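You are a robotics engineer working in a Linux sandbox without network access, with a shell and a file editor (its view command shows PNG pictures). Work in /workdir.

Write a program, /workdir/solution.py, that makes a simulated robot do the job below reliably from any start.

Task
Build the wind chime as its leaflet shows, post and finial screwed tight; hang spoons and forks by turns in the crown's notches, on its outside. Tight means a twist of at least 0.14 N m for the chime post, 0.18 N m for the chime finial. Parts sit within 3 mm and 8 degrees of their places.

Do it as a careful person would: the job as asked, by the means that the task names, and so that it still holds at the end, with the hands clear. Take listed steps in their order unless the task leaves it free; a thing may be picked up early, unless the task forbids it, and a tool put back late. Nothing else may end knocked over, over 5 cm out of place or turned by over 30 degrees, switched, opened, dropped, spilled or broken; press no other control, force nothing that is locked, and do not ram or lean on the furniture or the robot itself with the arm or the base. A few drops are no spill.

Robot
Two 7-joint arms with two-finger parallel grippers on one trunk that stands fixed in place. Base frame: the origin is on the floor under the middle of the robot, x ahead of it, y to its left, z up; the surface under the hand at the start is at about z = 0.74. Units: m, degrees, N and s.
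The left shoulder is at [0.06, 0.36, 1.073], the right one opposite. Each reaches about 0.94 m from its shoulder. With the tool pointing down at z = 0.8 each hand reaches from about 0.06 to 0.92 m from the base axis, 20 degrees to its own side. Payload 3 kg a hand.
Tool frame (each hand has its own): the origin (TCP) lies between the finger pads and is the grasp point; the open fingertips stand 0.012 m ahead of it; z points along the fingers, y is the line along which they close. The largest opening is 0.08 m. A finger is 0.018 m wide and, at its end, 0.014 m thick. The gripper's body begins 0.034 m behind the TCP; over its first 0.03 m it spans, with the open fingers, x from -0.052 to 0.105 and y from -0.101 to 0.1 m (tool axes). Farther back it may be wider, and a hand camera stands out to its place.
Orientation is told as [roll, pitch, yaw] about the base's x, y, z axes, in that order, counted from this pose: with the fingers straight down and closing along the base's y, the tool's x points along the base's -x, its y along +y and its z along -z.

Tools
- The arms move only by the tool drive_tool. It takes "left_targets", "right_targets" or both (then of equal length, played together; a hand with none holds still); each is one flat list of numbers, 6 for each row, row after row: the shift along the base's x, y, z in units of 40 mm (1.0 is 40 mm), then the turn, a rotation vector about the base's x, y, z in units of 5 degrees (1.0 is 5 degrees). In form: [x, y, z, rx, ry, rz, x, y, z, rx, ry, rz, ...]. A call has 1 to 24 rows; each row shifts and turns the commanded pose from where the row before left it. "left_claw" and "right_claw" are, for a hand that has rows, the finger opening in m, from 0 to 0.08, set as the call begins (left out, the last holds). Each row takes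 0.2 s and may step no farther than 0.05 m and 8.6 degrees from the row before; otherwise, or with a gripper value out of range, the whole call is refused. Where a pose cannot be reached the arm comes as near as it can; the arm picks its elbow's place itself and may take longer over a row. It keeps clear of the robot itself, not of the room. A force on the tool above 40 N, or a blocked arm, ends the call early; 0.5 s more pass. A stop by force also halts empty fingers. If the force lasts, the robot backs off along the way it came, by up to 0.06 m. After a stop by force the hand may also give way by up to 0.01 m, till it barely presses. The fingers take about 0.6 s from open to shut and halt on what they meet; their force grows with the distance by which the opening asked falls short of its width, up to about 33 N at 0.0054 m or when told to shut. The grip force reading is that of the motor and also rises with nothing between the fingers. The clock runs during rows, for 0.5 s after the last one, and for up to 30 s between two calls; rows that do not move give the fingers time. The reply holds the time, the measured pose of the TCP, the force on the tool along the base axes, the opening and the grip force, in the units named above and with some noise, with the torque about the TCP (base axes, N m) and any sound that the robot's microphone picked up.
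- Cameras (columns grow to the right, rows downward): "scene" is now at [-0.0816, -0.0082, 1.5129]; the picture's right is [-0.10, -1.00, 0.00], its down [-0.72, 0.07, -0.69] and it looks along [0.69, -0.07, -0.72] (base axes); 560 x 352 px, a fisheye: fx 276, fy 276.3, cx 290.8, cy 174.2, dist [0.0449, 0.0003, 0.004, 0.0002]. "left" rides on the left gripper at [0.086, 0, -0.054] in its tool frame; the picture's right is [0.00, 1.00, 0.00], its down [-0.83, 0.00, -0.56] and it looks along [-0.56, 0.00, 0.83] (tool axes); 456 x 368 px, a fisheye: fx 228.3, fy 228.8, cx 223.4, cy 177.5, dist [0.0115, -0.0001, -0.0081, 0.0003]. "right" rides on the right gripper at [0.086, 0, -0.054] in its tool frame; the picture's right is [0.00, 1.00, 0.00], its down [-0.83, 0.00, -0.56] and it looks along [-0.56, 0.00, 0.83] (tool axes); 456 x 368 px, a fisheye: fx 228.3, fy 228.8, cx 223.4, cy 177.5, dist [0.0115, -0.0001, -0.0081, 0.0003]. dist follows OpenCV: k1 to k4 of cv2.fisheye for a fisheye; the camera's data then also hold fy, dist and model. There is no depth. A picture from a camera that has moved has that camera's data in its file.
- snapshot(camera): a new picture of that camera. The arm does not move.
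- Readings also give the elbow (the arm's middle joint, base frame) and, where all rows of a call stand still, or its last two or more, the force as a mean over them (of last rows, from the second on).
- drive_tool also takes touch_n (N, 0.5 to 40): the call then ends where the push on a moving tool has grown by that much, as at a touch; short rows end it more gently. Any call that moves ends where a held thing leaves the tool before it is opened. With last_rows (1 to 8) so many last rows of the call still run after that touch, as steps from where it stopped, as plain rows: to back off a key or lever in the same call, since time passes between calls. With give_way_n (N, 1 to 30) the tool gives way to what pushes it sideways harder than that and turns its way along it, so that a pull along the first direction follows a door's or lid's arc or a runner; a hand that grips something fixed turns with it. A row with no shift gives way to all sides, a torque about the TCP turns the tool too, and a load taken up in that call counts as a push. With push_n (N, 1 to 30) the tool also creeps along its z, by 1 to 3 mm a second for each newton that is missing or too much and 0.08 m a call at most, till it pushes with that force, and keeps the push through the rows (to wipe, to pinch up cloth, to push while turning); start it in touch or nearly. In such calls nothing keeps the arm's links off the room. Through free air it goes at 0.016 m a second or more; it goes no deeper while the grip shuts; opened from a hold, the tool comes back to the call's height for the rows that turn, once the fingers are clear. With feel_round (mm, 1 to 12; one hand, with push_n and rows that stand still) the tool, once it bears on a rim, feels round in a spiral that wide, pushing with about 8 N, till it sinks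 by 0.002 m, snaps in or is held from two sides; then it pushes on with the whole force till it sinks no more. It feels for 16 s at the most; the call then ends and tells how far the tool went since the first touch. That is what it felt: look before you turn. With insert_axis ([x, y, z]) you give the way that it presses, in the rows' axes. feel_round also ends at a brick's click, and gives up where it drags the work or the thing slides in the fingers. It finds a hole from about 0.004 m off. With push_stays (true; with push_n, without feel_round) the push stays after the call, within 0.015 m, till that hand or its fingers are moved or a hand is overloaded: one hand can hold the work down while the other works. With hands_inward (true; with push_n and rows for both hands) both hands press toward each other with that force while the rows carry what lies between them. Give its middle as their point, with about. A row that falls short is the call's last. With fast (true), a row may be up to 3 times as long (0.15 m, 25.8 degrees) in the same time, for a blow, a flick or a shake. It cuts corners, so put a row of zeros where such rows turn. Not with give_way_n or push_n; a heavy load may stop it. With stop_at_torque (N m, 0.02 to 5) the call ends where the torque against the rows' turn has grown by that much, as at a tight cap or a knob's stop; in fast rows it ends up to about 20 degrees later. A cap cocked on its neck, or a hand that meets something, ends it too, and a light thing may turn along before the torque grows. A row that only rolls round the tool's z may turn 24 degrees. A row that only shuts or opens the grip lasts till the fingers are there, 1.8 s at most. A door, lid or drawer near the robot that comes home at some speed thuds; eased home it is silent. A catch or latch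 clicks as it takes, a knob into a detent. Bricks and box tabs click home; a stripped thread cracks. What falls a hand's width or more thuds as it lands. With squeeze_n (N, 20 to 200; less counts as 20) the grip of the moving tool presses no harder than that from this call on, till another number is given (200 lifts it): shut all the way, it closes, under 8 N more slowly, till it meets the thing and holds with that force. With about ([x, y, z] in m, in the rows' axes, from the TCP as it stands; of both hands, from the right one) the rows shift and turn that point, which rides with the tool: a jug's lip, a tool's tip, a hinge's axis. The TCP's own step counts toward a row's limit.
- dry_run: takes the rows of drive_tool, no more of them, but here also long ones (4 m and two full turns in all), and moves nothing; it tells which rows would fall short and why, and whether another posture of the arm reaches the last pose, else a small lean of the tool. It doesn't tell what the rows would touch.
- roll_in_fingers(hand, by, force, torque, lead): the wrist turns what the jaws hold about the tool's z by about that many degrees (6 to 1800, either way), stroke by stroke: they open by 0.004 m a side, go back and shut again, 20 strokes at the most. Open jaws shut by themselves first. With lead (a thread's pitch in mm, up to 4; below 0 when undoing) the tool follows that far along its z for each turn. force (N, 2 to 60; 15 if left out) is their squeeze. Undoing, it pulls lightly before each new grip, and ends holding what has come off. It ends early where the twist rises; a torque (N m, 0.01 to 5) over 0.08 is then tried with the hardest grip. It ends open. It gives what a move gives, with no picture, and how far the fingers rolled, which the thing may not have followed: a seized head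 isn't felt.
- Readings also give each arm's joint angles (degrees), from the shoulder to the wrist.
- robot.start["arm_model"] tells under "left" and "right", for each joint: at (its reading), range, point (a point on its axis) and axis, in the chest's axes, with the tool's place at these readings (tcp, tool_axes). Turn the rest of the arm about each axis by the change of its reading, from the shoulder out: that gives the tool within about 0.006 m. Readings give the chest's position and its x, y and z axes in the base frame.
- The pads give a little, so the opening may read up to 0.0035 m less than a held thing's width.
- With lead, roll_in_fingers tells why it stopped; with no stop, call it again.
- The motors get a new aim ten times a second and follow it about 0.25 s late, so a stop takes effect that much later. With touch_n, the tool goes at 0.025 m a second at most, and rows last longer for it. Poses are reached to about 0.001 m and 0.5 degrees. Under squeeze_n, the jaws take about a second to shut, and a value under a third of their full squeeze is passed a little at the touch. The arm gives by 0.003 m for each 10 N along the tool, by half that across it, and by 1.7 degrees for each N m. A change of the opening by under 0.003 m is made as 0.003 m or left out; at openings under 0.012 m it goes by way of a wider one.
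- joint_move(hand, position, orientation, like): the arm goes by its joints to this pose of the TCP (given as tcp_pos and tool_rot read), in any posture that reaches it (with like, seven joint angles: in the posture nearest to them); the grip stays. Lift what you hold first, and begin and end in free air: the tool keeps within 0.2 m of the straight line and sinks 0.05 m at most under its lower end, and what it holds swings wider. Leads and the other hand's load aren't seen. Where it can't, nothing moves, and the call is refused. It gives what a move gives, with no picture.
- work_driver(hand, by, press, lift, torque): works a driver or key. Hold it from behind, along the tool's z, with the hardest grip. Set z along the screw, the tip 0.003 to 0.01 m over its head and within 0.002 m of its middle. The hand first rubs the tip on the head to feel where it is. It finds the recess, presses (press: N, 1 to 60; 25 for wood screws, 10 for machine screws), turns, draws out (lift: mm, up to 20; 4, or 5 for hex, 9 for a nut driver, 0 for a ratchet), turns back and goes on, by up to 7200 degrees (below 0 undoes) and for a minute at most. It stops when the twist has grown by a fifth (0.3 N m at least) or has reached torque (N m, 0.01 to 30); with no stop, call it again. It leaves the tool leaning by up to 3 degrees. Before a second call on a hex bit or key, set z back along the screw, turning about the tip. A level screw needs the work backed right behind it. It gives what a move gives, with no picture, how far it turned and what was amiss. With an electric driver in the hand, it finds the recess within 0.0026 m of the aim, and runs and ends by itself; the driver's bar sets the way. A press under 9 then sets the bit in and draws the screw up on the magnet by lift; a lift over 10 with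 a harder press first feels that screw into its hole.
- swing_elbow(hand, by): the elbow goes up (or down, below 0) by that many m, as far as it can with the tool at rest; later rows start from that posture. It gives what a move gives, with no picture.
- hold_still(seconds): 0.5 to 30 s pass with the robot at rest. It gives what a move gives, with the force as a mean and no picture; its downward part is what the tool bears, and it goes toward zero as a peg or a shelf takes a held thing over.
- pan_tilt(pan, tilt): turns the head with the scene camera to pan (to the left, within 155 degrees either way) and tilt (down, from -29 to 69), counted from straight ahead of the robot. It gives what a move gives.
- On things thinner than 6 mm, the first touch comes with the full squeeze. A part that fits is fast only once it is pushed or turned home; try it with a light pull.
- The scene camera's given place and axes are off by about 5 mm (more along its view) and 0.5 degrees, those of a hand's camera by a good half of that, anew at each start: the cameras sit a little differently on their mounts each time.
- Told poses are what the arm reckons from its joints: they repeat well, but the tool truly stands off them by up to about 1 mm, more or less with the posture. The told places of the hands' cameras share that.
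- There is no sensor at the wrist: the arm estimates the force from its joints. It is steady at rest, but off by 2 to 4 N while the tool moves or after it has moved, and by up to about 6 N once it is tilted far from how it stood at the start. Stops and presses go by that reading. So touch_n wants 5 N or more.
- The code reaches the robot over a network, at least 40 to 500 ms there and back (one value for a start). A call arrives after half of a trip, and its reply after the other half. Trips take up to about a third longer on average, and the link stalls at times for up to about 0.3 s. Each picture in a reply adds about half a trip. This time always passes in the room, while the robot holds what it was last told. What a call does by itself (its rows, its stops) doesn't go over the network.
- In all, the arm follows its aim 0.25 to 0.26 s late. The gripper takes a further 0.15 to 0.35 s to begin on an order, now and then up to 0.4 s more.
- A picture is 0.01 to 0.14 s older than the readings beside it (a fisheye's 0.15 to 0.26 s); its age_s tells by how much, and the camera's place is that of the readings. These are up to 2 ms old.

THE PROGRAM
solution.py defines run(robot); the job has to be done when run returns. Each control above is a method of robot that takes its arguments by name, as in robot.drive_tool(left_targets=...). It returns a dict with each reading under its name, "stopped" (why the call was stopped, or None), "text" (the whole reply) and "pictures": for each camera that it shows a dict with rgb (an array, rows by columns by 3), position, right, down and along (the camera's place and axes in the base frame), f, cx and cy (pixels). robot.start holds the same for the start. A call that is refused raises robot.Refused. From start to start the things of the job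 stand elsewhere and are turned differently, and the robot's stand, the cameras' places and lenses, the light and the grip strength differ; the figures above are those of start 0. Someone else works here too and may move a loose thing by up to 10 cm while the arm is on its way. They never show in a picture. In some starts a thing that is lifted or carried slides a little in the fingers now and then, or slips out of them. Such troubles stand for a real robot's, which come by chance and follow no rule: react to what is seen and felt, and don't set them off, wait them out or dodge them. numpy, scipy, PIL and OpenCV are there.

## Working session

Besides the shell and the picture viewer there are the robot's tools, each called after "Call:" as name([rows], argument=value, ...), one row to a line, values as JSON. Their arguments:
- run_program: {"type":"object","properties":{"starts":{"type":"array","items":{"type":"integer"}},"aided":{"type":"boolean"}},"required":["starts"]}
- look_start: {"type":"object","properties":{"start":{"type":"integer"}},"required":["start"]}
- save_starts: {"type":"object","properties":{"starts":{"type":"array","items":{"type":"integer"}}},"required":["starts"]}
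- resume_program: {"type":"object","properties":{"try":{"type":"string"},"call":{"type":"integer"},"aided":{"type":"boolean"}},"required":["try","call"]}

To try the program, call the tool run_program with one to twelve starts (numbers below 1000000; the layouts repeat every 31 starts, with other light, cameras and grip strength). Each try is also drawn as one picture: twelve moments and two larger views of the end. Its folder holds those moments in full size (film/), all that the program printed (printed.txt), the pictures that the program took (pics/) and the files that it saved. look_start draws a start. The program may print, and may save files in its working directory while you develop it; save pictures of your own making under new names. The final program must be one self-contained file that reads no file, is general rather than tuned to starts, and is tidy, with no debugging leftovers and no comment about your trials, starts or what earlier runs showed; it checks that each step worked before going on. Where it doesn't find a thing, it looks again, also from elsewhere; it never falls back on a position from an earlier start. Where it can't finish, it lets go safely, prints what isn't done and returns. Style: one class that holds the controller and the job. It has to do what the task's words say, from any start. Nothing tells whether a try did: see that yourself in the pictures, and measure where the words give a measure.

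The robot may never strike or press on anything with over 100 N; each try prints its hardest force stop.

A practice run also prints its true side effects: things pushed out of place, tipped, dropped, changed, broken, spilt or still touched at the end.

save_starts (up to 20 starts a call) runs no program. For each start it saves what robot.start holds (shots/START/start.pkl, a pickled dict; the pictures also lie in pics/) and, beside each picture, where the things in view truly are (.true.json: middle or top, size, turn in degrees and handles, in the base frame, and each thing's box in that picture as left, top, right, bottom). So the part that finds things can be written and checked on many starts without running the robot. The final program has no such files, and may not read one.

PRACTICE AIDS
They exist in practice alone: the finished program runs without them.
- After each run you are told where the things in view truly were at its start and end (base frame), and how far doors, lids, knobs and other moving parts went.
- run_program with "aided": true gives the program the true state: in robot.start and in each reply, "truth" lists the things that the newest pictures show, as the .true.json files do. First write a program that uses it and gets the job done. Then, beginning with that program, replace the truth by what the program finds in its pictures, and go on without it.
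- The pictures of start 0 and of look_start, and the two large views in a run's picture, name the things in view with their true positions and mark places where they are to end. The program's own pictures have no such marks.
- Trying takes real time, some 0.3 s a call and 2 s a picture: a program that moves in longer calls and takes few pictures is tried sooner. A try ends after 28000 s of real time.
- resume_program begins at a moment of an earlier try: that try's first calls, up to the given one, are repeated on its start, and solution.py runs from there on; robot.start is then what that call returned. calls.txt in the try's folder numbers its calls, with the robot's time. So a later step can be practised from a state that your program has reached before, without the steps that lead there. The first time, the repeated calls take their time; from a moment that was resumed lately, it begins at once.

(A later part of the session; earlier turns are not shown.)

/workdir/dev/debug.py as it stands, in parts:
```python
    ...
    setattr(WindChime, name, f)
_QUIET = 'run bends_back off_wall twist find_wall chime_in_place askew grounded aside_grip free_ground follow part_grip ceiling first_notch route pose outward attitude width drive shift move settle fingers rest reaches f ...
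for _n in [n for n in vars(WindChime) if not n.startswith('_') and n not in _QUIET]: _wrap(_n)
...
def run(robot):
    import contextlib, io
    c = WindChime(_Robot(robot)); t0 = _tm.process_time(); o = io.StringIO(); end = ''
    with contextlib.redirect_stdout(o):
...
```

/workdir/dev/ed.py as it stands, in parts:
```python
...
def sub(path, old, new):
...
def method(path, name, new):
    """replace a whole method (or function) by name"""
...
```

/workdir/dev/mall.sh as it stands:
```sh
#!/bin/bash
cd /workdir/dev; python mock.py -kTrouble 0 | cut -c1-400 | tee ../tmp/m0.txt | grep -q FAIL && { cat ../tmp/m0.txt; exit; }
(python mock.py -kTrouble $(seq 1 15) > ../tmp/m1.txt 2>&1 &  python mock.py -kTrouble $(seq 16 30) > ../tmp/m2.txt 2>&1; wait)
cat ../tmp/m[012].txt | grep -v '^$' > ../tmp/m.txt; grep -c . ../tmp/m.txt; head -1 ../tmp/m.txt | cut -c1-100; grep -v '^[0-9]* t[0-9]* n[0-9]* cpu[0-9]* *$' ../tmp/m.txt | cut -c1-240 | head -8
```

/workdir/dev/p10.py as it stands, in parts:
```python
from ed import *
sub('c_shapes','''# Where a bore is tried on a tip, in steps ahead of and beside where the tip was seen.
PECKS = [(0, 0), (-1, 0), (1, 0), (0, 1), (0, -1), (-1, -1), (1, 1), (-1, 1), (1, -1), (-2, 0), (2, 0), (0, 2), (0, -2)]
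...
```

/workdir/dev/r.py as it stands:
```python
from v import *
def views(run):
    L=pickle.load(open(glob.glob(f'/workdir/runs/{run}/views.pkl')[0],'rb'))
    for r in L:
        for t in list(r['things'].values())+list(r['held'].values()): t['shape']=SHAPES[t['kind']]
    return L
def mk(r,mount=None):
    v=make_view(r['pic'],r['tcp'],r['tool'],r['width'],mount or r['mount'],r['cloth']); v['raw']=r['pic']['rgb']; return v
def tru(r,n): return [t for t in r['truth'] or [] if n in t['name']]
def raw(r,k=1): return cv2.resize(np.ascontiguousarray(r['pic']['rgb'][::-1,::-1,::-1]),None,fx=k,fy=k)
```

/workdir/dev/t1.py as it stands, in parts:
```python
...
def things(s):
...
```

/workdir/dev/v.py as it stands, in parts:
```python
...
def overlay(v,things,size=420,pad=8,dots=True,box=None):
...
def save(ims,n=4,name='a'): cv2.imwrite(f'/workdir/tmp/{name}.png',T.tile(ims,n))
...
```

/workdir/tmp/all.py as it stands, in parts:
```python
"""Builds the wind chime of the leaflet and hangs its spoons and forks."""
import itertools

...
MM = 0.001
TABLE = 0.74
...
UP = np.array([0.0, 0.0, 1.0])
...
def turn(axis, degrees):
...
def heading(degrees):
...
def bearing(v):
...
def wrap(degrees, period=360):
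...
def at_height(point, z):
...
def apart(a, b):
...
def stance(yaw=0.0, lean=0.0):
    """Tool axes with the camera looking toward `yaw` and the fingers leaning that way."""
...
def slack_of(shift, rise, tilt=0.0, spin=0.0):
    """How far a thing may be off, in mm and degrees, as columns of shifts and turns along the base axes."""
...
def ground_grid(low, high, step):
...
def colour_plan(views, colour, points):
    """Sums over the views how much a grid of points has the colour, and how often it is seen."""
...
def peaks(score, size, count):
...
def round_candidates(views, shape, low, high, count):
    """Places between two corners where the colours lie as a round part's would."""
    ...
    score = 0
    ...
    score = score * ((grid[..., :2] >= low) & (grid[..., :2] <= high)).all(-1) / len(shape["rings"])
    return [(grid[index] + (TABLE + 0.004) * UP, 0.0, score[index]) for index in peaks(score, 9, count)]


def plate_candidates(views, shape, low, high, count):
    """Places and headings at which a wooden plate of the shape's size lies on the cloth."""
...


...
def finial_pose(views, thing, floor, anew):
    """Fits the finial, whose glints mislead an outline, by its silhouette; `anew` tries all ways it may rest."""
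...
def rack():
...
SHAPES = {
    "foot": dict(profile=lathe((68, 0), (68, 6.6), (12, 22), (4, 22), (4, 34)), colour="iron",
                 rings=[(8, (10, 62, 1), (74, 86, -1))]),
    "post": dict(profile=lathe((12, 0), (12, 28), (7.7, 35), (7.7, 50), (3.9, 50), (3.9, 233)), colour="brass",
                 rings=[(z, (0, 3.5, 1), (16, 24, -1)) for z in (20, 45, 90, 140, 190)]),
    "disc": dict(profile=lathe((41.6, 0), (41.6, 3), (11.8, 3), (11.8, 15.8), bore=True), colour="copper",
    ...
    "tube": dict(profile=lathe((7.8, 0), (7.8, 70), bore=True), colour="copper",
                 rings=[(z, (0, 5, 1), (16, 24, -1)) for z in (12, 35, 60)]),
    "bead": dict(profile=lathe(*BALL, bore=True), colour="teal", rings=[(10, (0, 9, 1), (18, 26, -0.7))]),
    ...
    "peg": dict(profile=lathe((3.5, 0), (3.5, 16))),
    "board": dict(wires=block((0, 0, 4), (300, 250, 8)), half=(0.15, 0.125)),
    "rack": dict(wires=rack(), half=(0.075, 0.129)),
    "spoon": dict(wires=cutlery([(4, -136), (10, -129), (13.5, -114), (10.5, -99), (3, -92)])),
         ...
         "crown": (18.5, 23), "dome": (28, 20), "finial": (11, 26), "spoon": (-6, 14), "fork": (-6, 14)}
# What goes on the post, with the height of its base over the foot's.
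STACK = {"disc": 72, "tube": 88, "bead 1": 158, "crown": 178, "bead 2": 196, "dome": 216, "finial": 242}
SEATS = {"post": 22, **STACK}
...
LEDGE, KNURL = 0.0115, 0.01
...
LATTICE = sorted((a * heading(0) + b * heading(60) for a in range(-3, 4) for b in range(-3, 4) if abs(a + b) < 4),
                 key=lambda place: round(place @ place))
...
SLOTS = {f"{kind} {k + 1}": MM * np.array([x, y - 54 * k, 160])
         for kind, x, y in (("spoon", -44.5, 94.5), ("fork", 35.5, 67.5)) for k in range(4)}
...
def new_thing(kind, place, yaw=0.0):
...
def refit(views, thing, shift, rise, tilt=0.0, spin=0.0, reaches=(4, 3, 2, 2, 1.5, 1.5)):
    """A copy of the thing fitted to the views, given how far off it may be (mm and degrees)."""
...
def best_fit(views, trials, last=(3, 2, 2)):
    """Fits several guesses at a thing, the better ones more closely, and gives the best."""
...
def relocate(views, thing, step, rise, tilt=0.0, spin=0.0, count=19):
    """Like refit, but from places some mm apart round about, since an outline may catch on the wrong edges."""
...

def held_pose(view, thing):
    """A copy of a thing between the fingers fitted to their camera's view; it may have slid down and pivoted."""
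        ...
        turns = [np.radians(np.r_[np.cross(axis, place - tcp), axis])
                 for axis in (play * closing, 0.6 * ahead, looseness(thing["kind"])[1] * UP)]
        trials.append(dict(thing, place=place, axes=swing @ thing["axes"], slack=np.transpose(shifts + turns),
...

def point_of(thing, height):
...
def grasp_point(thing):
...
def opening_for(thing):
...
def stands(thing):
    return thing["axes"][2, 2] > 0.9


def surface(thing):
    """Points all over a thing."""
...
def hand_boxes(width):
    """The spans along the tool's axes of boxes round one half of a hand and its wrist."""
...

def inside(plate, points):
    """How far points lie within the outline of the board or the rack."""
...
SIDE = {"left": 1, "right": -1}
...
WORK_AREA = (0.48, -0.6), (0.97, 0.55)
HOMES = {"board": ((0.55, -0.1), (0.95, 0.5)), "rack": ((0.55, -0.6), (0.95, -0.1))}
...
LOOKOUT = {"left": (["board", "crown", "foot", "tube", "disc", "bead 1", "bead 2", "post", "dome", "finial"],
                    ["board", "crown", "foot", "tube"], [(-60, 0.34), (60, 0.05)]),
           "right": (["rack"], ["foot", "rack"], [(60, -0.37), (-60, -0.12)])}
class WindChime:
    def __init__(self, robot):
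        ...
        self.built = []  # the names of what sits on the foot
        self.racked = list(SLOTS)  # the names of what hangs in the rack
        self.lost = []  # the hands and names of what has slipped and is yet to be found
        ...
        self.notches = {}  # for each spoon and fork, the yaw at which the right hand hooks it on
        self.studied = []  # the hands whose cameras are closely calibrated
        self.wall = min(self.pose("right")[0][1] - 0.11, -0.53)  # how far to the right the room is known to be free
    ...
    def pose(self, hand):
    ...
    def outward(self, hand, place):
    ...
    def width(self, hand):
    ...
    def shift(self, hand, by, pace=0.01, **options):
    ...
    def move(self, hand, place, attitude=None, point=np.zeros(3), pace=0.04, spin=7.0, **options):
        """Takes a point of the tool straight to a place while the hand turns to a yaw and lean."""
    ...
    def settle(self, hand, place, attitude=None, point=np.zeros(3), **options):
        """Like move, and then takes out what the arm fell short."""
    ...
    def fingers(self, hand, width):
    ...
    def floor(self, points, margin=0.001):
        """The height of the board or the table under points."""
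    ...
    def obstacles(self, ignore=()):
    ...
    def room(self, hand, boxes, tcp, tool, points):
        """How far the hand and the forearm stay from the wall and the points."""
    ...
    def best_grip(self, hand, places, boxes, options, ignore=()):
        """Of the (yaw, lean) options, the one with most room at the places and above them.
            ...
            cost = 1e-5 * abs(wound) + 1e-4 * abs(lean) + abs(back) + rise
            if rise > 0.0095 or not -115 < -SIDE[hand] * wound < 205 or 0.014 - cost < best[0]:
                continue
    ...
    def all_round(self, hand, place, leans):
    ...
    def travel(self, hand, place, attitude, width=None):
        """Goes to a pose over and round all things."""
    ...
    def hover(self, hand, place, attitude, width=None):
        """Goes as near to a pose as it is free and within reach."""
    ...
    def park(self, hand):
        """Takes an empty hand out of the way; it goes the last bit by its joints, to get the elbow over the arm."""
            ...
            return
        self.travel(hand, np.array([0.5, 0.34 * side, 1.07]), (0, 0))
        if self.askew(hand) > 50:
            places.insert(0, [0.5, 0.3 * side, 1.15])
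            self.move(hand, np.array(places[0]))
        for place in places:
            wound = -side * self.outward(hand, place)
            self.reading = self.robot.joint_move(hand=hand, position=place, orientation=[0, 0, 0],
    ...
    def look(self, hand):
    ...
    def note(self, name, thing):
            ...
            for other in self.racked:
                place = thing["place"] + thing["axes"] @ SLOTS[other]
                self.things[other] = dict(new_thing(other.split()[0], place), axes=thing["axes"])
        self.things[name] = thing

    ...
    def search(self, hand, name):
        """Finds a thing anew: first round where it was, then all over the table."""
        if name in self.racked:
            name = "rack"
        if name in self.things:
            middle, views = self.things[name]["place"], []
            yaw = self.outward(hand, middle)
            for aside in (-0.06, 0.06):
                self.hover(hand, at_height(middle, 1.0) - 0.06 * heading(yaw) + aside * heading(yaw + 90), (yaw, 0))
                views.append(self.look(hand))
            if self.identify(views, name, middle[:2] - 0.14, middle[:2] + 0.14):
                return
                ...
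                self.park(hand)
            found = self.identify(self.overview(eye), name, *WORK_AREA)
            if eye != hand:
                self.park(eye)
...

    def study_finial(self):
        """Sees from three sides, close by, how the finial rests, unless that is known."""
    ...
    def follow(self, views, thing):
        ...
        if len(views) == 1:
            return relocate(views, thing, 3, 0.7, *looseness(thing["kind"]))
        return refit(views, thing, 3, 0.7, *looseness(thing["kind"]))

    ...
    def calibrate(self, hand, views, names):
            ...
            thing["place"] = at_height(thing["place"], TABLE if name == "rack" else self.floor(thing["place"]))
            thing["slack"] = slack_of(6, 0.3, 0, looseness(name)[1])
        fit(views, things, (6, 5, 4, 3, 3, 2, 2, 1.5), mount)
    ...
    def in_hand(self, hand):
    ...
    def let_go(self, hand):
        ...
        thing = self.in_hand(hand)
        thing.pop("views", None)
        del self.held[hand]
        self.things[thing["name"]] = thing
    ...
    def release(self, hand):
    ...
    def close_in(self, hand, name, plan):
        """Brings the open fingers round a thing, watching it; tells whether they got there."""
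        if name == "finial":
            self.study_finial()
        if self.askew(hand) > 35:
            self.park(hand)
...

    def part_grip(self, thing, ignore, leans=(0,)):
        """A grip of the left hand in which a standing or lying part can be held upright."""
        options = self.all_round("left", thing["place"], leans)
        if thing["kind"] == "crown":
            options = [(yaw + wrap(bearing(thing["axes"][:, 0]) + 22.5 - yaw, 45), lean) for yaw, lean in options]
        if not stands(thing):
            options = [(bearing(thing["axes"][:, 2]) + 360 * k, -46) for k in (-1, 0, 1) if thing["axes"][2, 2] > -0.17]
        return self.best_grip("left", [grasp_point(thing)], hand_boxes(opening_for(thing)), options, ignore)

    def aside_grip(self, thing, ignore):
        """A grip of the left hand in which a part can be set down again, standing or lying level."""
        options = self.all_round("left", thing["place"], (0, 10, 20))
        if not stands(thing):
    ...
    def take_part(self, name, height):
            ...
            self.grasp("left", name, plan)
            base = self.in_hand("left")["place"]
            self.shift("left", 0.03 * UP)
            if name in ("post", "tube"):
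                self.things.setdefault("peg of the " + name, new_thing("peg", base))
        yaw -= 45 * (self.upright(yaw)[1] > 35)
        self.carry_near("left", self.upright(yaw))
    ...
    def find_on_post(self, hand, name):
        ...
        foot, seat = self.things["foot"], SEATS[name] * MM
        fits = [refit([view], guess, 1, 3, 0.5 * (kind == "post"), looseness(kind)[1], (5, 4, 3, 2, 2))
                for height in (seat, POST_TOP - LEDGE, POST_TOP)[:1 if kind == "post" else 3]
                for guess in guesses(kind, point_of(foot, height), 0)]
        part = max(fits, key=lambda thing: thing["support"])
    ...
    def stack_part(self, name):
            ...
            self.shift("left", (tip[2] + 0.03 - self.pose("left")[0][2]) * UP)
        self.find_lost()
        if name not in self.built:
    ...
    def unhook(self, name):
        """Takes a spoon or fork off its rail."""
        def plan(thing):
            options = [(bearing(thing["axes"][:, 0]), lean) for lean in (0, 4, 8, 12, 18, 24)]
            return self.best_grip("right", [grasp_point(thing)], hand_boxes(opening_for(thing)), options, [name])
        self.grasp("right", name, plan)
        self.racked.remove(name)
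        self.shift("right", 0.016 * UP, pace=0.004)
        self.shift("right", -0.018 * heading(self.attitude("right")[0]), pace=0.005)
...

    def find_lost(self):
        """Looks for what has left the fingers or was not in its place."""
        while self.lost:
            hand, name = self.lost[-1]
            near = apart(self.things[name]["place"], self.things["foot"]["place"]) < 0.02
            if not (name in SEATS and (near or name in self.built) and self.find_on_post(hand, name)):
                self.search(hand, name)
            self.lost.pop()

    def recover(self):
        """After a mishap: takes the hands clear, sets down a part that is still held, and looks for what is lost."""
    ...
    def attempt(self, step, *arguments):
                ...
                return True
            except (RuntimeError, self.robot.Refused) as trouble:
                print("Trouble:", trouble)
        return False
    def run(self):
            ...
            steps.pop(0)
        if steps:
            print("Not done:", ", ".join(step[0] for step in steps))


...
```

View /workdir/tmp/a.png

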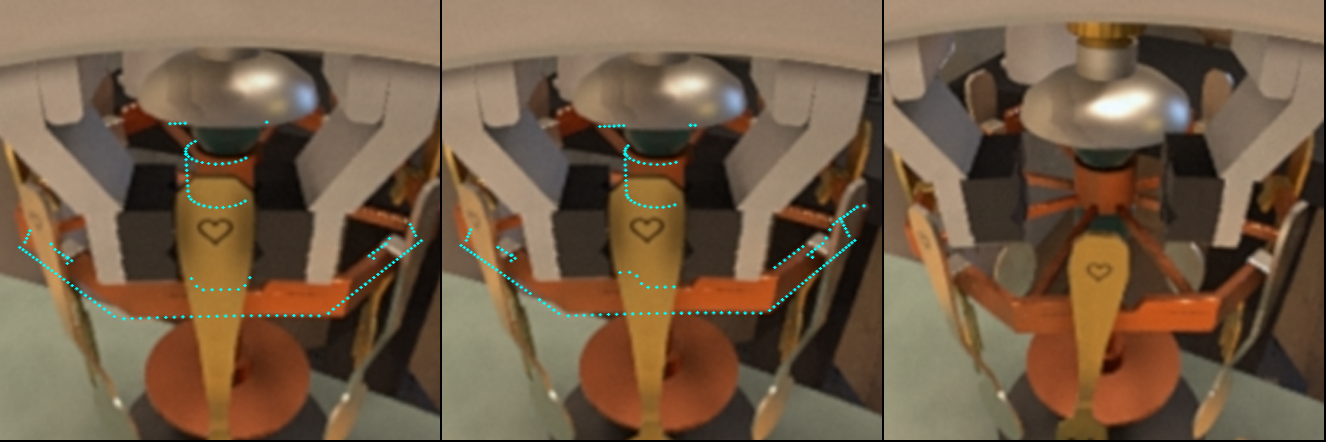

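```bash
cd /workdir/dev; cat > p12.py <<'E'
from ed import *
# ---- shapes
sub('c_shapes','''rings=[(z, (0, 3.5, 1), (16, 24, -1)) for z in (20, 45, 90, 140, 190)]),''','''rings=[(z, (0, 3.5, 1), (16, 24, -1)) for z in (20, 45, 90, 140, 190)], half=(0.1165, 0.004)),''')
sub('c_shapes','''rings=[(z, (0, 5, 1), (16, 24, -1)) for z in (12, 35, 60)]),''','''rings=[(z, (0, 5, 1), (16, 24, -1)) for z in (12, 35, 60)], half=(0.035, 0.008)),''')
sub('c_shapes','''half=(0.15, 0.125)),''','''colour="wood", half=(0.15, 0.125)),''')
sub('c_shapes','''half=(0.075, 0.129)),''','''colour="wood", half=(0.075, 0.129)),''')
sub('c_shapes','''# What goes on the post''','''# Tilts at which a part may come to rest after a fall.
TILTS = {"disc": [22], "dome": [25], "crown": [9], "bead": [60, 90]}
# What goes on the post''')
method('b_see','plate_candidates','''
def oblong_candidates(views, shape, low, high, count):
    """Places and headings at which an oblong of the shape's size and colour lies."""
    step, border = 0.004, 0.22
    grid = ground_grid(np.subtract(low, border), np.add(high, border), step) + (TABLE + 0.009) * UP
    total, seen = colour_plan(views, shape["colour"], grid)
    if shape["colour"] == "wood":
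        total = (total - colour_plan(views, "cloth", grid)[0]) / 2
    offsets = np.moveaxis(np.mgrid[-55:56, -55:56], 0, -1) * step
    yaws, scores = np.arange(-90, 90, 3.0), []
    for yaw in yaws:
        beyond = (np.abs(offsets @ turn(UP, yaw)[:2, :2]) - shape["half"]).max(-1)
        inner, outer = (np.abs(beyond + middle) < 0.01 for middle in (0.01, -0.01))
        scores.append(cv2.filter2D(total / (seen + 0.3), -1, inner / inner.sum() - outer / outer.sum()))
    score = np.max(scores, axis=0) * ((grid[..., :2] >= low) & (grid[..., :2] <= high)).all(-1)
    best = np.argmax(scores, axis=0)
    return [(at_height(grid[index], TABLE), yaws[best[index]], score[index]) for index in peaks(score, 13, count)]
''')
sub('b_see','''    return [(grid[index] + (TABLE + 0.004) * UP, 0.0, score[index]) for''','''    return [(grid[index], score[index]) for''')
sub('d_room','''    return thing["axes"][2, 2] > 0.9
''','''    return thing["axes"][2, 2] > 0.975


def middle_of(thing):
    return point_of(thing, thing["shape"]["profile"][:, 1].max() / 2)


def tipped(thing, toward, degrees, floor):
    """An upright part tipped toward a heading about its middle, and resting on a floor."""
    other = dict(thing, axes=turn(heading(toward + 90), degrees) @ turn(UP, bearing(thing["axes"][:, 0])))
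    other["place"] = other["place"] + middle_of(thing) - middle_of(other)
    return dict(other, place=other["place"] + (floor - surface(other)[:, 2].min()) * UP)
''')
method('d_room','looseness','''
def looseness(thing):
    """How many degrees a loose thing's tilt and heading may be off from what was last seen."""
    if not stands(thing):
        return 4, 4
    return {"disc": (4, 0), "dome": (2, 0), "crown": (1, 6), "board": (0, 3), "rack": (0, 3),
            "post": (0.5, 0), "spoon": (2, 2), "fork": (2, 2)}.get(thing["kind"], (0, 0))
''')
method('d_room','guesses','''
def upright_guesses(kind, place):
    return [new_thing(kind, place, yaw) for yaw in range(0, 45 if kind == "crown" else 1, 9)]
''')
sub('d_room','looseness(thing["kind"])[1] * UP','looseness(thing)[1] * UP')
sub('e_robot','''slack_of(6, 0.3, 0, looseness(name)[1])''','''slack_of(6, 0.3, 0, looseness(thing)[1])''')
sub('e_robot','''        self.studied = []''','''        self.doubtful = {"finial"}  # the names of parts that may rest in any way
        self.studied = []''')
method('e_robot','identify','''
    def guesses(self, views, kind, low, high, fallen):
        """How and where between two corners a thing may rest, and how well the colours speak for that."""
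        shape = SHAPES[kind]
        if shape["colour"] == "wood":
            for place, yaw, score in oblong_candidates(views, shape, low, high, 5):
                yield new_thing(kind, place, yaw), score
            return
        for place, score in round_candidates(views, shape, low, high, 5):
            for guess in upright_guesses(kind, at_height(place, self.floor(place))):
                yield guess, score
        if fallen and "half" in shape:
            for place, yaw, score in oblong_candidates(views, shape, low, high, 3):
                for toward in (yaw, yaw + 180):
                    yield tipped(new_thing(kind, place), toward, 92 if kind == "post" else 90, self.floor(place)), score

    def identify(self, views, name, low, high, fallen=False):
        """Looks for a thing between two corners, where no other is known; tells whether it is there."""
        kind, best = name.split()[0], (0.55, None)
        others = [thing for other, thing in self.things.items()
                  if other != name and thing["shape"].get("colour") == SHAPES[kind]["colour"] != "wood"]
        for guess, score in self.guesses(views, kind, low, high, fallen):
            if any(np.linalg.norm(middle_of(guess) - middle_of(thing)) < 0.02 for thing in others):
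                continue
            if kind == "finial":
                thing = finial_pose(views, guess, guess["place"][2], True)
            else:
                thing = relocate(views, guess, 5, 1.5, *looseness(guess), count=7 if "wires" in guess["shape"] else 19)
            merit = thing["support"] + 0.5 * score
            print("   cand", name, guess["place"].round(3), round(float(score), 2), round(thing["support"], 2), thing["axes"][:, 2].round(2))  # DEV
            if merit > best[0]:
                best = merit, thing
        if best[1]:
            self.note(name, best[1])
        return best[1] is not None
''')
sub('e_robot','''        if name in self.racked:
            name = "rack"
        if name in self.things:''','''        if name in self.racked:
            name = "rack"
        if name in SLOTS:
            raise RuntimeError(f"the {name} is lost")
        if name.split()[0] in ("finial", *TILTS):
            self.doubtful.add(name)
        if name in self.things:''')
sub('e_robot','''middle[:2] - 0.14, middle[:2] + 0.14):''','''middle[:2] - 0.14, middle[:2] + 0.14, True):''')
sub('e_robot','''name, *WORK_AREA)
            if eye''','''name, *WORK_AREA, True)
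            if eye''')
method('e_robot','study_finial','''
    def study(self, name):
        """Sees from three sides, close by, how a part rests, if that is in doubt."""
        for _ in range(3):
            if name not in self.doubtful:
                return
            thing, views = self.things[name], []
            middle = point_of(thing, KNURL) if name == "finial" else middle_of(thing)
            for wound in (-130, -40, 50):
                yaw = self.outward("left", middle) + wound
                rise = 0.045 if thing["kind"] in ("finial", "bead") else 0.07
                self.hover("left", middle + rise * UP + 0.02 * heading(yaw), (yaw, 0), 0.08)
                views.append(self.look("left"))
            floors = np.unique(self.floor(middle + np.array([0.006 * heading(a) for a in range(0, 360, 45)])))
            thing = max((resting_pose(views, thing, floor) for floor in floors), key=lambda other: other["support"])
            print("  study", name, thing["place"], round(bearing(thing["axes"][:, 2])), round(np.degrees(np.arccos(thing["axes"][2, 2]))), round(thing["support"], 2))  # DEV
            if thing["support"] > (0.5 if name == "finial" else 0.4):
                self.things[name] = thing
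                self.doubtful.remove(name)
            else:
                self.search("left", name)
''')
sub('d_room','''def held_pose(view, thing):''','''def resting_pose(views, thing, floor):
    """A copy of a small or flat part fitted to close views, of all the ways in which it may rest on a floor."""
    if thing["kind"] == "finial":
        return dict(finial_pose(views, thing, floor, True), views=views, floor=floor)
    ways = [(0, 0), *itertools.product(range(0, 360, 30), TILTS[thing["kind"]])]
    trials = [dict(guess, place=guess["place"] + 3 * MM * way, slack=slack_of(3, 1.5, *looseness(guess)),
                   doubt=0.0 if stands(guess) else 0.02)
              for guess in (tipped(thing, *way, floor) for way in ways) for way in LATTICE[:7]]
    return best_fit(views, trials)


def held_pose(view, thing):''')
sub('e_robot','''            return relocate(views, thing, 3, 0.7, *looseness(thing["kind"]))
        return refit(views, thing, 3, 0.7, *looseness(thing["kind"]))''','''            return relocate(views, thing, 3, 0.7, *looseness(thing))
        return refit(views, thing, 3, 0.7, *looseness(thing))''')
sub('e_robot','''            if rise > 0.0095 or not''','''            if rise > places[0][2] - ends[::len(boxes), 2].min() - 0.0025 or not''')
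sub('f_job','''        thing.pop("views", None)
''','''        if thing.pop("views", None):
            self.doubtful.add("finial")
''')
sub('f_job','''        if name == "finial":
            self.study_finial()
        if self.askew''','''        self.study(name)
        if self.askew''')
sub('f_job','''        if name == "finial":
            self.study_finial()
        thing = self.things[name]''','''        self.study(name)
        thing = self.things[name]''')
method('f_job','part_grip','''
    def part_grip(self, thing, ignore, leans=(0,)):
        """A grip of the left hand in which a standing, tipped or lying part can be held upright."""
        options = self.all_round("left", thing["place"], leans)
        if thing["kind"] == "crown":
            options = [(yaw + wrap(bearing(thing["axes"][:, 0]) + 22.5 - yaw, 45), lean) for yaw, lean in options]
        if not stands(thing):
            toward, tilt = bearing(thing["axes"][:, 2]), np.degrees(np.arccos(thing["axes"][2, 2]))
            options = [(toward + 180 * k, max(lean - tilt * (-1) ** k, -46))
                       for k in range(-2, 3) for lean in (leans if tilt < 45 else [44]) if -56 < lean - tilt * (-1) ** k < 40]
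        return self.best_grip("left", [grasp_point(thing)], hand_boxes(opening_for(thing)), options, ignore)
''')
sub('f_job','''            base = self.in_hand("left")["place"]
            self.shift("left", 0.03 * UP)
            if name in ("post", "tube"):
                self.things.setdefault("peg of the " + name, new_thing("peg", base))
''','''            part, (tcp, tool) = self.in_hand("left"), self.pose("left")
            if name in ("post", "tube") and stands(part):
                self.things.setdefault("peg of the " + name, new_thing("peg", part["place"]))
            elif name == "post":
                heel = part["place"] - 0.012 * UP
                self.move("left", heel, self.upright(self.attitude("left")[0]), (heel - tcp) @ tool)
            self.shift("left", 0.03 * UP)
''')
sub('f_job','''looseness(kind)[1], (5, 4, 3, 2, 2))''','''looseness(guess)[1], (5, 4, 3, 2, 2))''')
sub('f_job','''in guesses(kind, point_of(foot, height), 0)]''','''in upright_guesses(kind, point_of(foot, height))]''')
# ---- cutlery
sub('f_job','''        """Takes a spoon or fork off its rail."""''','''        """Takes a spoon or fork off its rail, or off the crown."""''')
sub('f_job','''            options = [(bearing(thing["axes"][:, 0]), lean) for lean in (0, 4, 8, 12, 18, 24)]''',
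'''            options = [(bearing(thing["axes"][:, 0]) + wound, lean) for wound in (0, 360) for lean in (0, 4, 8, 12, 18, 24)]''')
sub('f_job','''        self.racked.remove(name)
''','''        self.racked.discard(name)
''')
sub('e_robot','self.racked = list(SLOTS)','self.racked = set(SLOTS)')
sub('e_robot','''                place = thing["place"] + thing["axes"] @ SLOTS[other]
                self.things[other] = dict(new_thing(other.split()[0], place), axes=thing["axes"])
''','''                self.things[other] = in_rack(thing, other)
''')
sub('d_room','''def inside(plate, points):''','''def in_rack(rack, name):
    """A spoon or fork as it hangs on its rail."""
    return dict(new_thing(name.split()[0], rack["place"] + rack["axes"] @ SLOTS[name]), axes=rack["axes"])


def inside(plate, points):''')
method('f_job','hang','''
    def face_hook(self, goal, out, rise, aside=0.0):
        """The pose of the right hand that holds its spoon or fork out from and above a goal."""
        held, yaw = self.held["right"], self.outward("right", goal["place"]) + 45
        attitude = yaw + wrap(bearing(goal["axes"][:, 0]) - yaw), held["lean"]
        return goal["place"] - stance(*attitude) @ held["place"] + goal["axes"] @ (-out, aside, rise), attitude

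    def sight_notch(self, name):
        """Looks twice at the crown on the way to a notch; gives the spoon or fork as it is to hang there."""
        hand, views = "right", []
        inward = np.sign(wrap(self.notches[name] - self.outward(hand, self.things["foot"]["place"])))
        for go, offsets in ((self.hover, (0.028, 0.025, 0.03 * inward)), (self.move, (0.021, 0.021))):
            go(hand, *self.face_hook(self.hung_at(name), *offsets))
            views.append(self.look(hand))
            crown = dict(self.things["crown"], behind=[self.things["bead 2"], self.things["dome"]])
            crown = relocate(views, crown, 2.5, 1, 0.3, 4)
            print("  crown", crown["place"], round(bearing(crown["axes"][:, 0]), 1), round(crown["support"], 2))  # DEV
            if crown["support"] < 0.34:
                self.lost.append((hand, "crown"))
                raise RuntimeError("the crown is not where it was")
            self.things["crown"] = crown
        return self.hung_at(name)

    def hook_on(self, goal):
        """Lowers the held spoon or fork till its hook is down over an edge, and lets go."""
        hand = "right"
        self.check_held(hand)
        attitude, hook = self.face_hook(goal, 0, 0)[1], point_of(self.held[hand], -0.03)
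        for way in LATTICE[:7]:
            self.settle(hand, point_of(goal, -0.03) + 0.019 * UP + 0.002 * goal["axes"] @ way, attitude, hook, pace=0.005)
            self.shift(hand, -0.0195 * UP, pace=0.002, touch_n=5)
            print("  hook", (self.in_hand(hand)["place"] - goal["place"]) @ goal["axes"] * 1000)  # DEV
            short = self.in_hand(hand)["place"][2] - goal["place"][2]
            if short < 0.0023:
                self.release(hand)
                self.shift(hand, 0.03 * UP - 0.01 * heading(attitude[0]))
                return
            self.shift(hand, (0.019 - short) * UP)
        raise RuntimeError(f"the {self.held[hand]['name']} does not hook on")

    def seen_hanging(self, name, goal):
        """Tells whether the right hand sees a spoon or fork hang about as in a goal, and notes its place."""
        view = self.look("right")
        piece = max((relocate([view], dict(goal, place=goal["place"] + rise * UP), 2.5, 1.5, 3, 3, 7) for rise in (0, 0.005)),
                    key=lambda thing: thing["support"])
        print("  hung", (piece["place"] - goal["place"]) @ goal["axes"] * 1000, piece["axes"][:, 2], round(piece["support"], 2))  # DEV
        if piece["support"] > 0.42:
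            self.things[name] = piece
        return piece["support"] > 0.42

    def hang(self, name):
        """Hooks a spoon or fork into its notch."""
        if "right" not in self.held:
            self.unhook(name)
        goal = self.sight_notch(name)
        self.hook_on(goal)
        if not self.seen_hanging(name, goal):
            self.lost.append(("right", name))
            raise RuntimeError(f"the {name} does not hang on the crown")
        if self.things[name]["place"][2] > goal["place"][2] + 0.003:
            raise RuntimeError(f"the {name} is not down in its notch")
        self.built.append(name)

    def find_hanging(self, name):
        """Tells whether a spoon or fork that has left the fingers hangs on the crown or on its rail."""
        for goal in (self.hung_at(name), in_rack(self.things["rack"], name)):
            yaw = self.outward("right", goal["place"]) + 45
            yaw += wrap(bearing(goal["axes"][:, 0]) - yaw)
            self.hover("right", goal["place"] + 0.035 * UP - 0.015 * heading(yaw), (yaw, 0), 0.05)
            if self.seen_hanging(name, goal):
                return True
        return False
''')
method('f_job','find_lost','''
    def find_lost(self):
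        """Looks for what has left the fingers or was not in its place."""
        while self.lost:
            hand, name = self.lost[-1]
            near = name in self.built or apart(self.things[name]["place"], self.things["foot"]["place"]) < 0.02
            if not (self.find_hanging(name) if name in SLOTS else name in SEATS and near and self.find_on_post(hand, name)):
                self.search(hand, name)
            self.lost.pop()
''')
method('f_job','recover','''
    def back_off(self, hand):
        """Takes a hand a little away from whatever it is near."""
        if hand in self.held and self.held[hand]["kind"] == "foot":
            self.lost.append((hand, self.release(hand)))
        if hand in self.held:
            self.shift(hand, 0.03 * UP, pace=0.005, touch_n=10)
        elif self.room(hand, hand_boxes(0.08), *self.pose(hand), self.obstacles()) < 0.02:
            self.fingers(hand, min(max(self.width(hand), 0.04), 0.08))
            self.shift(hand, -0.05 * self.pose(hand)[1][:, 2], pace=0.005, touch_n=10, squeeze_n=200)

    def recover(self):
        """After a mishap: takes the hands clear, sets down a part that is still held, and looks for what is lost."""
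        for hand in SIDE:
            with contextlib.suppress(RuntimeError):
                self.back_off(hand)
        if "left" in self.held and self.held["left"]["kind"] not in ("post", "tube"):
            self.put_down(self.things["foot"]["place"])
        for hand in SIDE:
            self.park(hand)
        self.find_lost()

    def leave_off(self):
        """Puts down or hangs back what the hands still hold, and takes them clear."""
        self.lost.clear()
        self.recover()
        if "left" in self.held:
            self.put_down(self.things["foot"]["place"])
        if "right" in self.held:
            goal = in_rack(self.things["rack"], self.held["right"]["name"])
            self.hover("right", *self.face_hook(goal, 0.018, 0.021))
            self.hook_on(goal)
        for hand in SIDE:
            self.park(hand)
''')
sub('f_job','''            except (RuntimeError, self.robot.Refused) as trouble:
                print("Trouble:", trouble)''','''            except (RuntimeError, ValueError, LookupError, self.robot.Refused) as trouble:
                print("Trouble:", trouble)
                if not isinstance(trouble, RuntimeError): print(__import__("traceback").format_exc())  # DEV''')
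sub('f_job','''        if steps:
            print("Not done''','''        if steps:
            self.attempt(self.leave_off)
            print("Not done''')
sub('a_head','import itertools','import contextlib\nimport itertools')
sub('e_robot','''        self.travel(hand, np.array([0.5, 0.34 * side, 1.07]), (0, 0))
''','''        try:
            self.travel(hand, np.array([0.5, 0.34 * side, 1.07]), (0, 0))
        except RuntimeError:
            if self.pose(hand)[0][2] < 1.06:
                raise
''')
E
python p12.py; sed -i "s/_QUIET = 'run /_QUIET = 'run guesses face_hook /" debug.py; sed -n 1,74p mock.py | cut -c1-220
```

```text
"""kinematic mock: perfect vision, checks planning and syntax. usage: mock.py [-v] starts..."""
from v import *
import io,contextlib,traceback,time
FIN={}
try: FIN=pickle.load(open('/workdir/dev/finials.pkl','rb'))
except Exception: pass
def world(s):
    tr=T.truth(s); g=lambda n:[t for t in tr if n in t['name']]; W={}
    base=lambda t:[*t['centre'][:2],t['foot_top_z'][0]]
    cr=np.array(base(g('crown')[0])); by=g('crown')[0]['yaw']+90; R=turn(UP,by)
    W['board']=new_thing('board',at_height(cr+R@[-0.075,0.04,0],TABLE),by)
    W['crown']=new_thing('crown',cr,by); W['tube']=new_thing('tube',cr+R@[-0.025,0.125,0]); W['post']=new_thing('post',cr+R@[0.045,0.125,0])
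    W['foot']=new_thing('foot',base(g('foot')[0]))
    for n,d in(('disc',[-0.16,0.105,0]),('dome',[-0.13,-0.025,0])): W[n]=new_thing(n,base(g(n)[0]) if g(n) else cr+d)
    B=[[*b[:2],round(b[2],3)] for b in map(base,g('bead'))]+[cr+[-0.085,0.125,0],cr+[-0.135,0.05,0]]
    W['bead 1'],W['bead 2']=new_thing('bead',B[0]),new_thing('bead',B[1])
    W['finial']=dict(new_thing('finial',[0,0,0]),**FIN[s%31]) if s%31 in FIN else rested(new_thing('finial',[0,0,0]),(*(cr+[-0.24,-0.05,0])[:2],45*s,(90,119,119)[s%3]),TABLE)
    f=g('fork'); y=wrap(f[0]['yaw']+90,180); c=np.mean([t['centre'] for t in f],0)
    W['rack']=new_thing('rack',at_height(c+turn(UP,y)@[-0.044,0.0135,0],TABLE),y)
    return W,(0.57 if cr[0]>0.82 else 0.52)
class Mock:
    class Refused(Exception): pass
    def __init__(m,s):
        m.start=T.start(s); m.W,m.edge=world(s); m.t=0; m.calls=0; m.bad=[]
        m.p={h:np.array(m.start[h+'_tcp_pos']) for h in SIDE}; m.R={h:T.rpy(*m.start[h+'_tool_rot']) for h in SIDE}; m.yaw={h:0. for h in SIDE}; m.w={h:0.08 for h in SIDE}
    def reply(m):
        m.calls+=1; r=dict(stopped=None,text='',t=m.t)
        for h in SIDE:
            q=SIDE[h]*(m.yaw[h]-bearing(m.p[h]-[0.06,0.36*SIDE[h],0]))
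            if not -225<q<135: m.bad.append(('wrist',h,int(q)))
            r.update({h+'_tcp_pos':m.p[h].round(4).tolist(),h+'_tool_rot':T.to_rpy(m.R[h]).round(1).tolist(),h+'_width':m.w[h],h+'_joint angles':[0]*6+[q],h+'_wrist_force':[0,0,0],h+'_ft_torque':[0,0,0.2*(m.w[h]<0.027)],
        return r
    def drive_tool(m,**k):
        for h in SIDE:
            if h+'_targets' not in k: continue
            rows=np.reshape(k[h+'_targets'],(-1,6)); assert len(rows)<=24
            for r in rows:
                assert np.linalg.norm(r[:3])*.04<=.05 and np.linalg.norm(r[3:])*5<=8.6,r
                m.p[h]=m.p[h]+r[:3]*.04; m.R[h]=turn(r[3:],5)@m.R[h]; m.yaw[h]+=wrap(bearing(m.R[h][:,1])-90-m.yaw[h]); m.t+=.2
            if not m.c.reaches(h,m.p[h]-0.012*unit(m.p[h]-m.c.shoulder[h]),m.R[h]): m.bad.append(('reach',h,m.p[h].round(2).tolist()))
            if k.get('touch_n')==5 and len(rows)<10 and h in m.c.held and m.c.held[h]['kind'] in('post','finial') and m.p[h][2]>0.9: m.p[h]=m.p[h]+0.004*UP
            m.t+=0.8; w=k.get(h+'_claw')
            if w is not None:
                assert 0<=w<=0.08
                if w<m.w[h] and w<0.005:
                    c=[(np.linalg.norm(point_of(t,z*MM)-m.p[h]),ww*MM) for t in m.c.things.values() if t['kind'] in GRIPS for z,ww in [GRIPS[t['kind']]]+[(31,24.5)]*(t['kind']=='post')]
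                    w=min(c)[1] if min(c)[0]<0.02 else 0
                m.w[h]=w
        return m.reply()
    def snapshot(m,camera): m.t+=.5; return dict(pictures={camera:dict(m.start['pictures'][camera],rgb=np.zeros((8,8,3),np.uint8))})
    def joint_move(m,hand,position,orientation,like): m.p[hand]=np.array(position); m.R[hand]=stance(); m.yaw[hand]=0.; m.t+=3; return m.reply()
    def hold_still(m,seconds): m.t+=seconds; return m.reply()
    def roll_in_fingers(m,hand,by,**k): m.t+=abs(by)/18; m.w[hand]=0.034; return dict(m.reply(),stopped='it turns too hard, rose')
import v as _v
G=_v.__dict__
def trial(s,script=None):
    m=Mock(s); c=WindChime(m); m.c=c
    G['fit']=lambda views,things,reaches=0,mount=None:[t.update(support=0.7) for t in things]
    G['colour_plan']=lambda views,col,g:(((g[...,0]>m.edge)&(g[...,1]<0.55)&(g[...,1]>m.side))*9.,9*np.ones(g.shape[:2])); m.side=m.W['post']['place'][1]-0.905; G['held_pose']=lambda v,t:dict(t,support=0.7)
    G['finial_pose']=lambda views,thing,floor,anew:dict(thing,support=0.7); G['overlap']=lambda w,t:0.8-abs(t['place'][2]-0.982)*1e-3; G['colour_window']=lambda *a:0
    def identify(views,name,*a,**k):
        if name not in c.things: c.note(name,m.W[name])
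        return True
    c.identify=identify
    try: (script or WindChime.run)(c)
    except Exception: print('FAIL',' | '.join(traceback.format_exc().strip().split('\n')[-4:])[-260:])
    return m
if __name__=='__main__':
    A=sys.argv[1:]; verbose='-v' in A; keys=[a[2:] for a in A if a.startswith('-k')]
    for s in [int(a) for a in A if a[0]!='-'] or range(31):
        o=io.StringIO(); t0=time.time()
        with contextlib.redirect_stdout(o): m=trial(s)
        o=o.getvalue()
        print(s,'t%.0f n%d cpu%.0f'%(m.t,m.calls,time.time()-t0),*[l for l in o.split('\n') if any(l.strip().startswith(k) for k in keys+['Not done'])],m.bad[:3] or '',o if verbose else o[o.find('FAIL'):] if 'FAIL' in o 
```

```bash
cd /workdir/dev; grep -c 'def leave_off' ../src/f_job.py; cat > p13.py <<'E'
from ed import *
sub('e_robot','''        others = [thing for other, thing in self.things.items()
                  if other != name and thing["shape"].get("colour") == SHAPES[kind]["colour"] != "wood"]
''','''        others = [thing for other, thing in self.things.items() if other != name and "rings" in thing["shape"]
                  and (not fallen or other == "foot" or thing["shape"]["colour"] == SHAPES[kind]["colour"])]
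''')
sub('e_robot','''            if any(np.linalg.norm(middle_of(guess) - middle_of(thing)) < 0.02 for thing in others):''',
'''            if any(apart(guess["place"], thing["place"]) < thing["shape"]["profile"][:, 0].max() + 0.008 for thing in others):''')
E
python p13.py; sed -i "s/G\['held_pose'\]=/G['relocate']=lambda v,t,*a,**k:dict(t,support=0.7); G['held_pose']=/" mock.py; time ./mall.sh
```

```text
1
31
0 t1267 n451 cpu4  
13 t1291 n465 cpu16 [('wrist', 'right', 135), ('wrist', 'right', 135)] 
real	2m10.713s
user	3m45.223s
sys	0m0.555s
```

```bash
cd /workdir/dev; cat > t44.py <<'E'
from r import *
import io,contextlib,time
def blank():
    c=WindChime.__new__(WindChime); c.things={}; c.built=[]; c.racked=set(SLOTS); c.doubtful=set(); return c
if __name__=='__main__':
  for s in sys.argv[1:]:
    L=views(s); c=blank(); t0=time.time(); out=[]
    S=[r for r in L if 'survey' in r['stage']]; TR={}
    for r in S:
        for t in r['truth'] or []: TR[t['name'],tuple(np.round(t['centre'],2))]=t
    for hand,(names,marks,extra) in LOOKOUT.items():
        R=[r for r in S if r['hand']==hand]; m=[r for r in L if r['hand']==hand][len(R)]['mount'] if len([r for r in L if r['hand']==hand])>len(R) else R[-1]['mount']
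        V0=[mk(r) for r in R[:3]]; V=[mk(r,m) for r in R[:5]]
        for n in names:
            with contextlib.redirect_stdout(io.StringIO()): ok=c.identify(V0 if n in marks else V,n,*HOMES.get(n,WORK_AREA))
            if not ok: out.append(n+' NONE'); continue
            t=c.things[n]; T_=[apart(x['centre'],t['place']) for x in TR.values() if {'rack':'stand'}.get(n,n.split()[0]) in x['name']]
            out.append('%s %.0f/%.2f'%(n[:2],min(T_,default=-0.001)*1000,t['support']))
    print(s[-7:],*out,'%.0fs'%(time.time()-t0),sep=' | ')
E
(python t44.py 030_start{14,15,16,17,18,19} 027_start{2,3,4} > ../tmp/x1 2>&1 & python t44.py 030_start{20,21,22,23,24,25} 027_start{6,7,8} > ../tmp/x2 2>&1; wait); cat ../tmp/x1 ../tmp/x2 | cut -c1-220; cat > t45.py <<'E'
from t44 import *
L=views('030_start24'); k=[i for i,r in enumerate(L) if 'search left disc' in r['stage']][:2]; r=L[k[0]]; c=blank(); c.things=dict(r['things']); V=[mk(L[i]) for i in k]; m=c.things['disc']['place']
print(c.identify(V,'disc',m[:2]-.14,m[:2]+.14,True)); t=resting_pose(V,c.things['disc'],0.748); print(middle_of(t),t['axes'][:,2],t['support'],tru(r,'disc'))
save([overlay(v,[t],330,pad=20) for v in V],2)
E
python t45.py
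```

```text
start14 | bo -1/0.66 | cr 2/0.70 | fo 2/0.74 | tu 2/0.69 | di 2/0.65 | be 1/0.60 | be 0/0.59 | po 1/0.67 | do 1/0.64 | fi -1/0.28 | ra -1/0.45 | 14s
start15 | bo -1/0.61 | cr 2/0.61 | fo 3/0.66 | tu 1/0.61 | di 0/0.63 | be 0/0.57 | be 1/0.56 | po 1/0.63 | do 1/0.54 | fi -1/0.38 | ra -1/0.56 | 14s
start16 | bo -1/0.71 | cr 1/0.72 | fo 2/0.77 | tu 1/0.74 | di 1/0.65 | be 2/0.67 | be 1/0.66 | po 2/0.70 | do 1/0.66 | fi -1/0.32 | ra -1/0.55 | 13s
start17 | bo -1/0.70 | cr 6/0.69 | fo 5/0.77 | tu 6/0.69 | di 1/0.65 | be 1/0.57 | be 1/0.67 | po 1/0.67 | do 1/0.67 | fi -1/0.42 | ra -1/0.51 | 14s
start18 | bo -1/0.73 | cr 2/0.71 | fo 3/0.78 | tu 2/0.74 | di 1/0.70 | be 2/0.66 | be 1/0.66 | po 1/0.70 | do 0/0.67 | fi -1/0.50 | ra -1/0.56 | 14s
start19 | bo -1/0.70 | cr 6/0.71 | fo 7/0.73 | tu 6/0.68 | di 1/0.69 | be 1/0.62 | be 1/0.65 | po 1/0.67 | do 1/0.68 | fi -1/0.52 | ra -1/0.50 | 13s
_start2 | bo -1/0.67 | cr 6/0.69 | fo 5/0.74 | tu 7/0.66 | di 0/0.66 | be 1/0.60 | be 1/0.62 | po 2/0.66 | do 1/0.63 | fi -1/0.45 | ra -1/0.55 | 14s
_start3 | bo -1/0.73 | cr 3/0.73 | fo 3/0.79 | tu 2/0.72 | di 1/0.68 | be 1/0.67 | be 1/0.62 | po 1/0.70 | do 1/0.69 | fi -1/0.47 | ra -1/0.51 | 13s
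_start4 | bo -1/0.65 | cr 3/0.66 | fo 1/0.74 | tu 4/0.67 | di 1/0.68 | be 2/0.61 | be 1/0.62 | po 2/0.68 | do 2/0.59 | fi -1/0.56 | ra -1/0.54 | 14s
start20 | bo -1/0.64 | cr 2/0.63 | fo 2/0.74 | tu 1/0.67 | di 1/0.65 | be 1/0.59 | be 1/0.57 | po 0/0.64 | do 0/0.61 | fi -1/0.41 | ra -1/0.45 | 15s
start21 | bo -1/0.66 | cr 1/0.72 | fo 2/0.77 | tu 1/0.75 | di 0/0.70 | be 1/0.69 | be 1/0.68 | po 1/0.71 | do 0/0.68 | fi -1/0.44 | ra -1/0.52 | 14s
start22 | bo -1/0.74 | cr 2/0.74 | fo 1/0.79 | tu 2/0.76 | di 1/0.71 | be 1/0.64 | be 0/0.66 | po 0/0.70 | do 0/0.67 | fi 16/0.60 | ra -1/0.49 | 15s
start23 | bo -1/0.65 | cr 2/0.65 | fo 2/0.71 | tu 0/0.62 | di 1/0.67 | be 2/0.61 | be 2/0.60 | po 3/0.65 | do 2/0.61 | fi -1/0.64 | ra -1/0.50 | 14s
start24 | bo -1/0.67 | cr 2/0.70 | fo 2/0.76 | tu 2/0.69 | di 0/0.69 | be 0/0.67 | be 1/0.61 | po 1/0.66 | do 1/0.52 | fi 16/0.51 | ra -1/0.45 | 14s
start25 | bo -1/0.65 | cr 5/0.65 | fo 4/0.74 | tu 5/0.71 | di 0/0.64 | be 1/0.62 | be 1/0.58 | po 0/0.65 | do 0/0.59 | fi -1/0.51 | ra -1/0.49 | 15s
_start6 | bo -1/0.64 | cr 1/0.68 | fo 1/0.75 | tu 1/0.70 | di 2/0.67 | be 1/0.62 | be 2/0.58 | po 1/0.67 | do 1/0.65 | fi -1/0.32 | ra -1/0.41 | 14s
_start7 | bo -1/0.68 | cr 8/0.66 | fo 11/0.73 | tu 8/0.67 | di 2/0.64 | be 2/0.59 | be 1/0.64 | po 1/0.67 | do 2/0.64 | fi 3/0.49 | ra -1/0.55 | 14s
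_start8 | bo -1/0.60 | cr 2/0.63 | fo 3/0.66 | tu 4/0.65 | di 1/0.64 | be 1/0.51 | be 2/0.51 | po 0/0.64 | do 1/0.60 | fi -1/0.39 | ra -1/0.54 | 13s
   cand disc [0.685 0.138 0.748] 0.83 0.48 [0.09 0.23 0.97]
   cand disc [0.781 0.144 0.748] 0.13 0.27 [ 0.06 -0.05  1.  ]
   cand disc [0.799 0.186 0.748] 0.12 0.35 [ 0.06 -0.    1.  ]
True
[0.68   0.1437 0.7702] [0.2093 0.2871 0.9348] 0.6952779528258428 [{'name': 'clapper disc', 'centre': [0.681, 0.143, 0.771], 'size': [0.084, 0.084, 0.016], 'yaw': -163.0, 'tilt': 22, 'foot_top_z': [0.742, 0.799]}]
```

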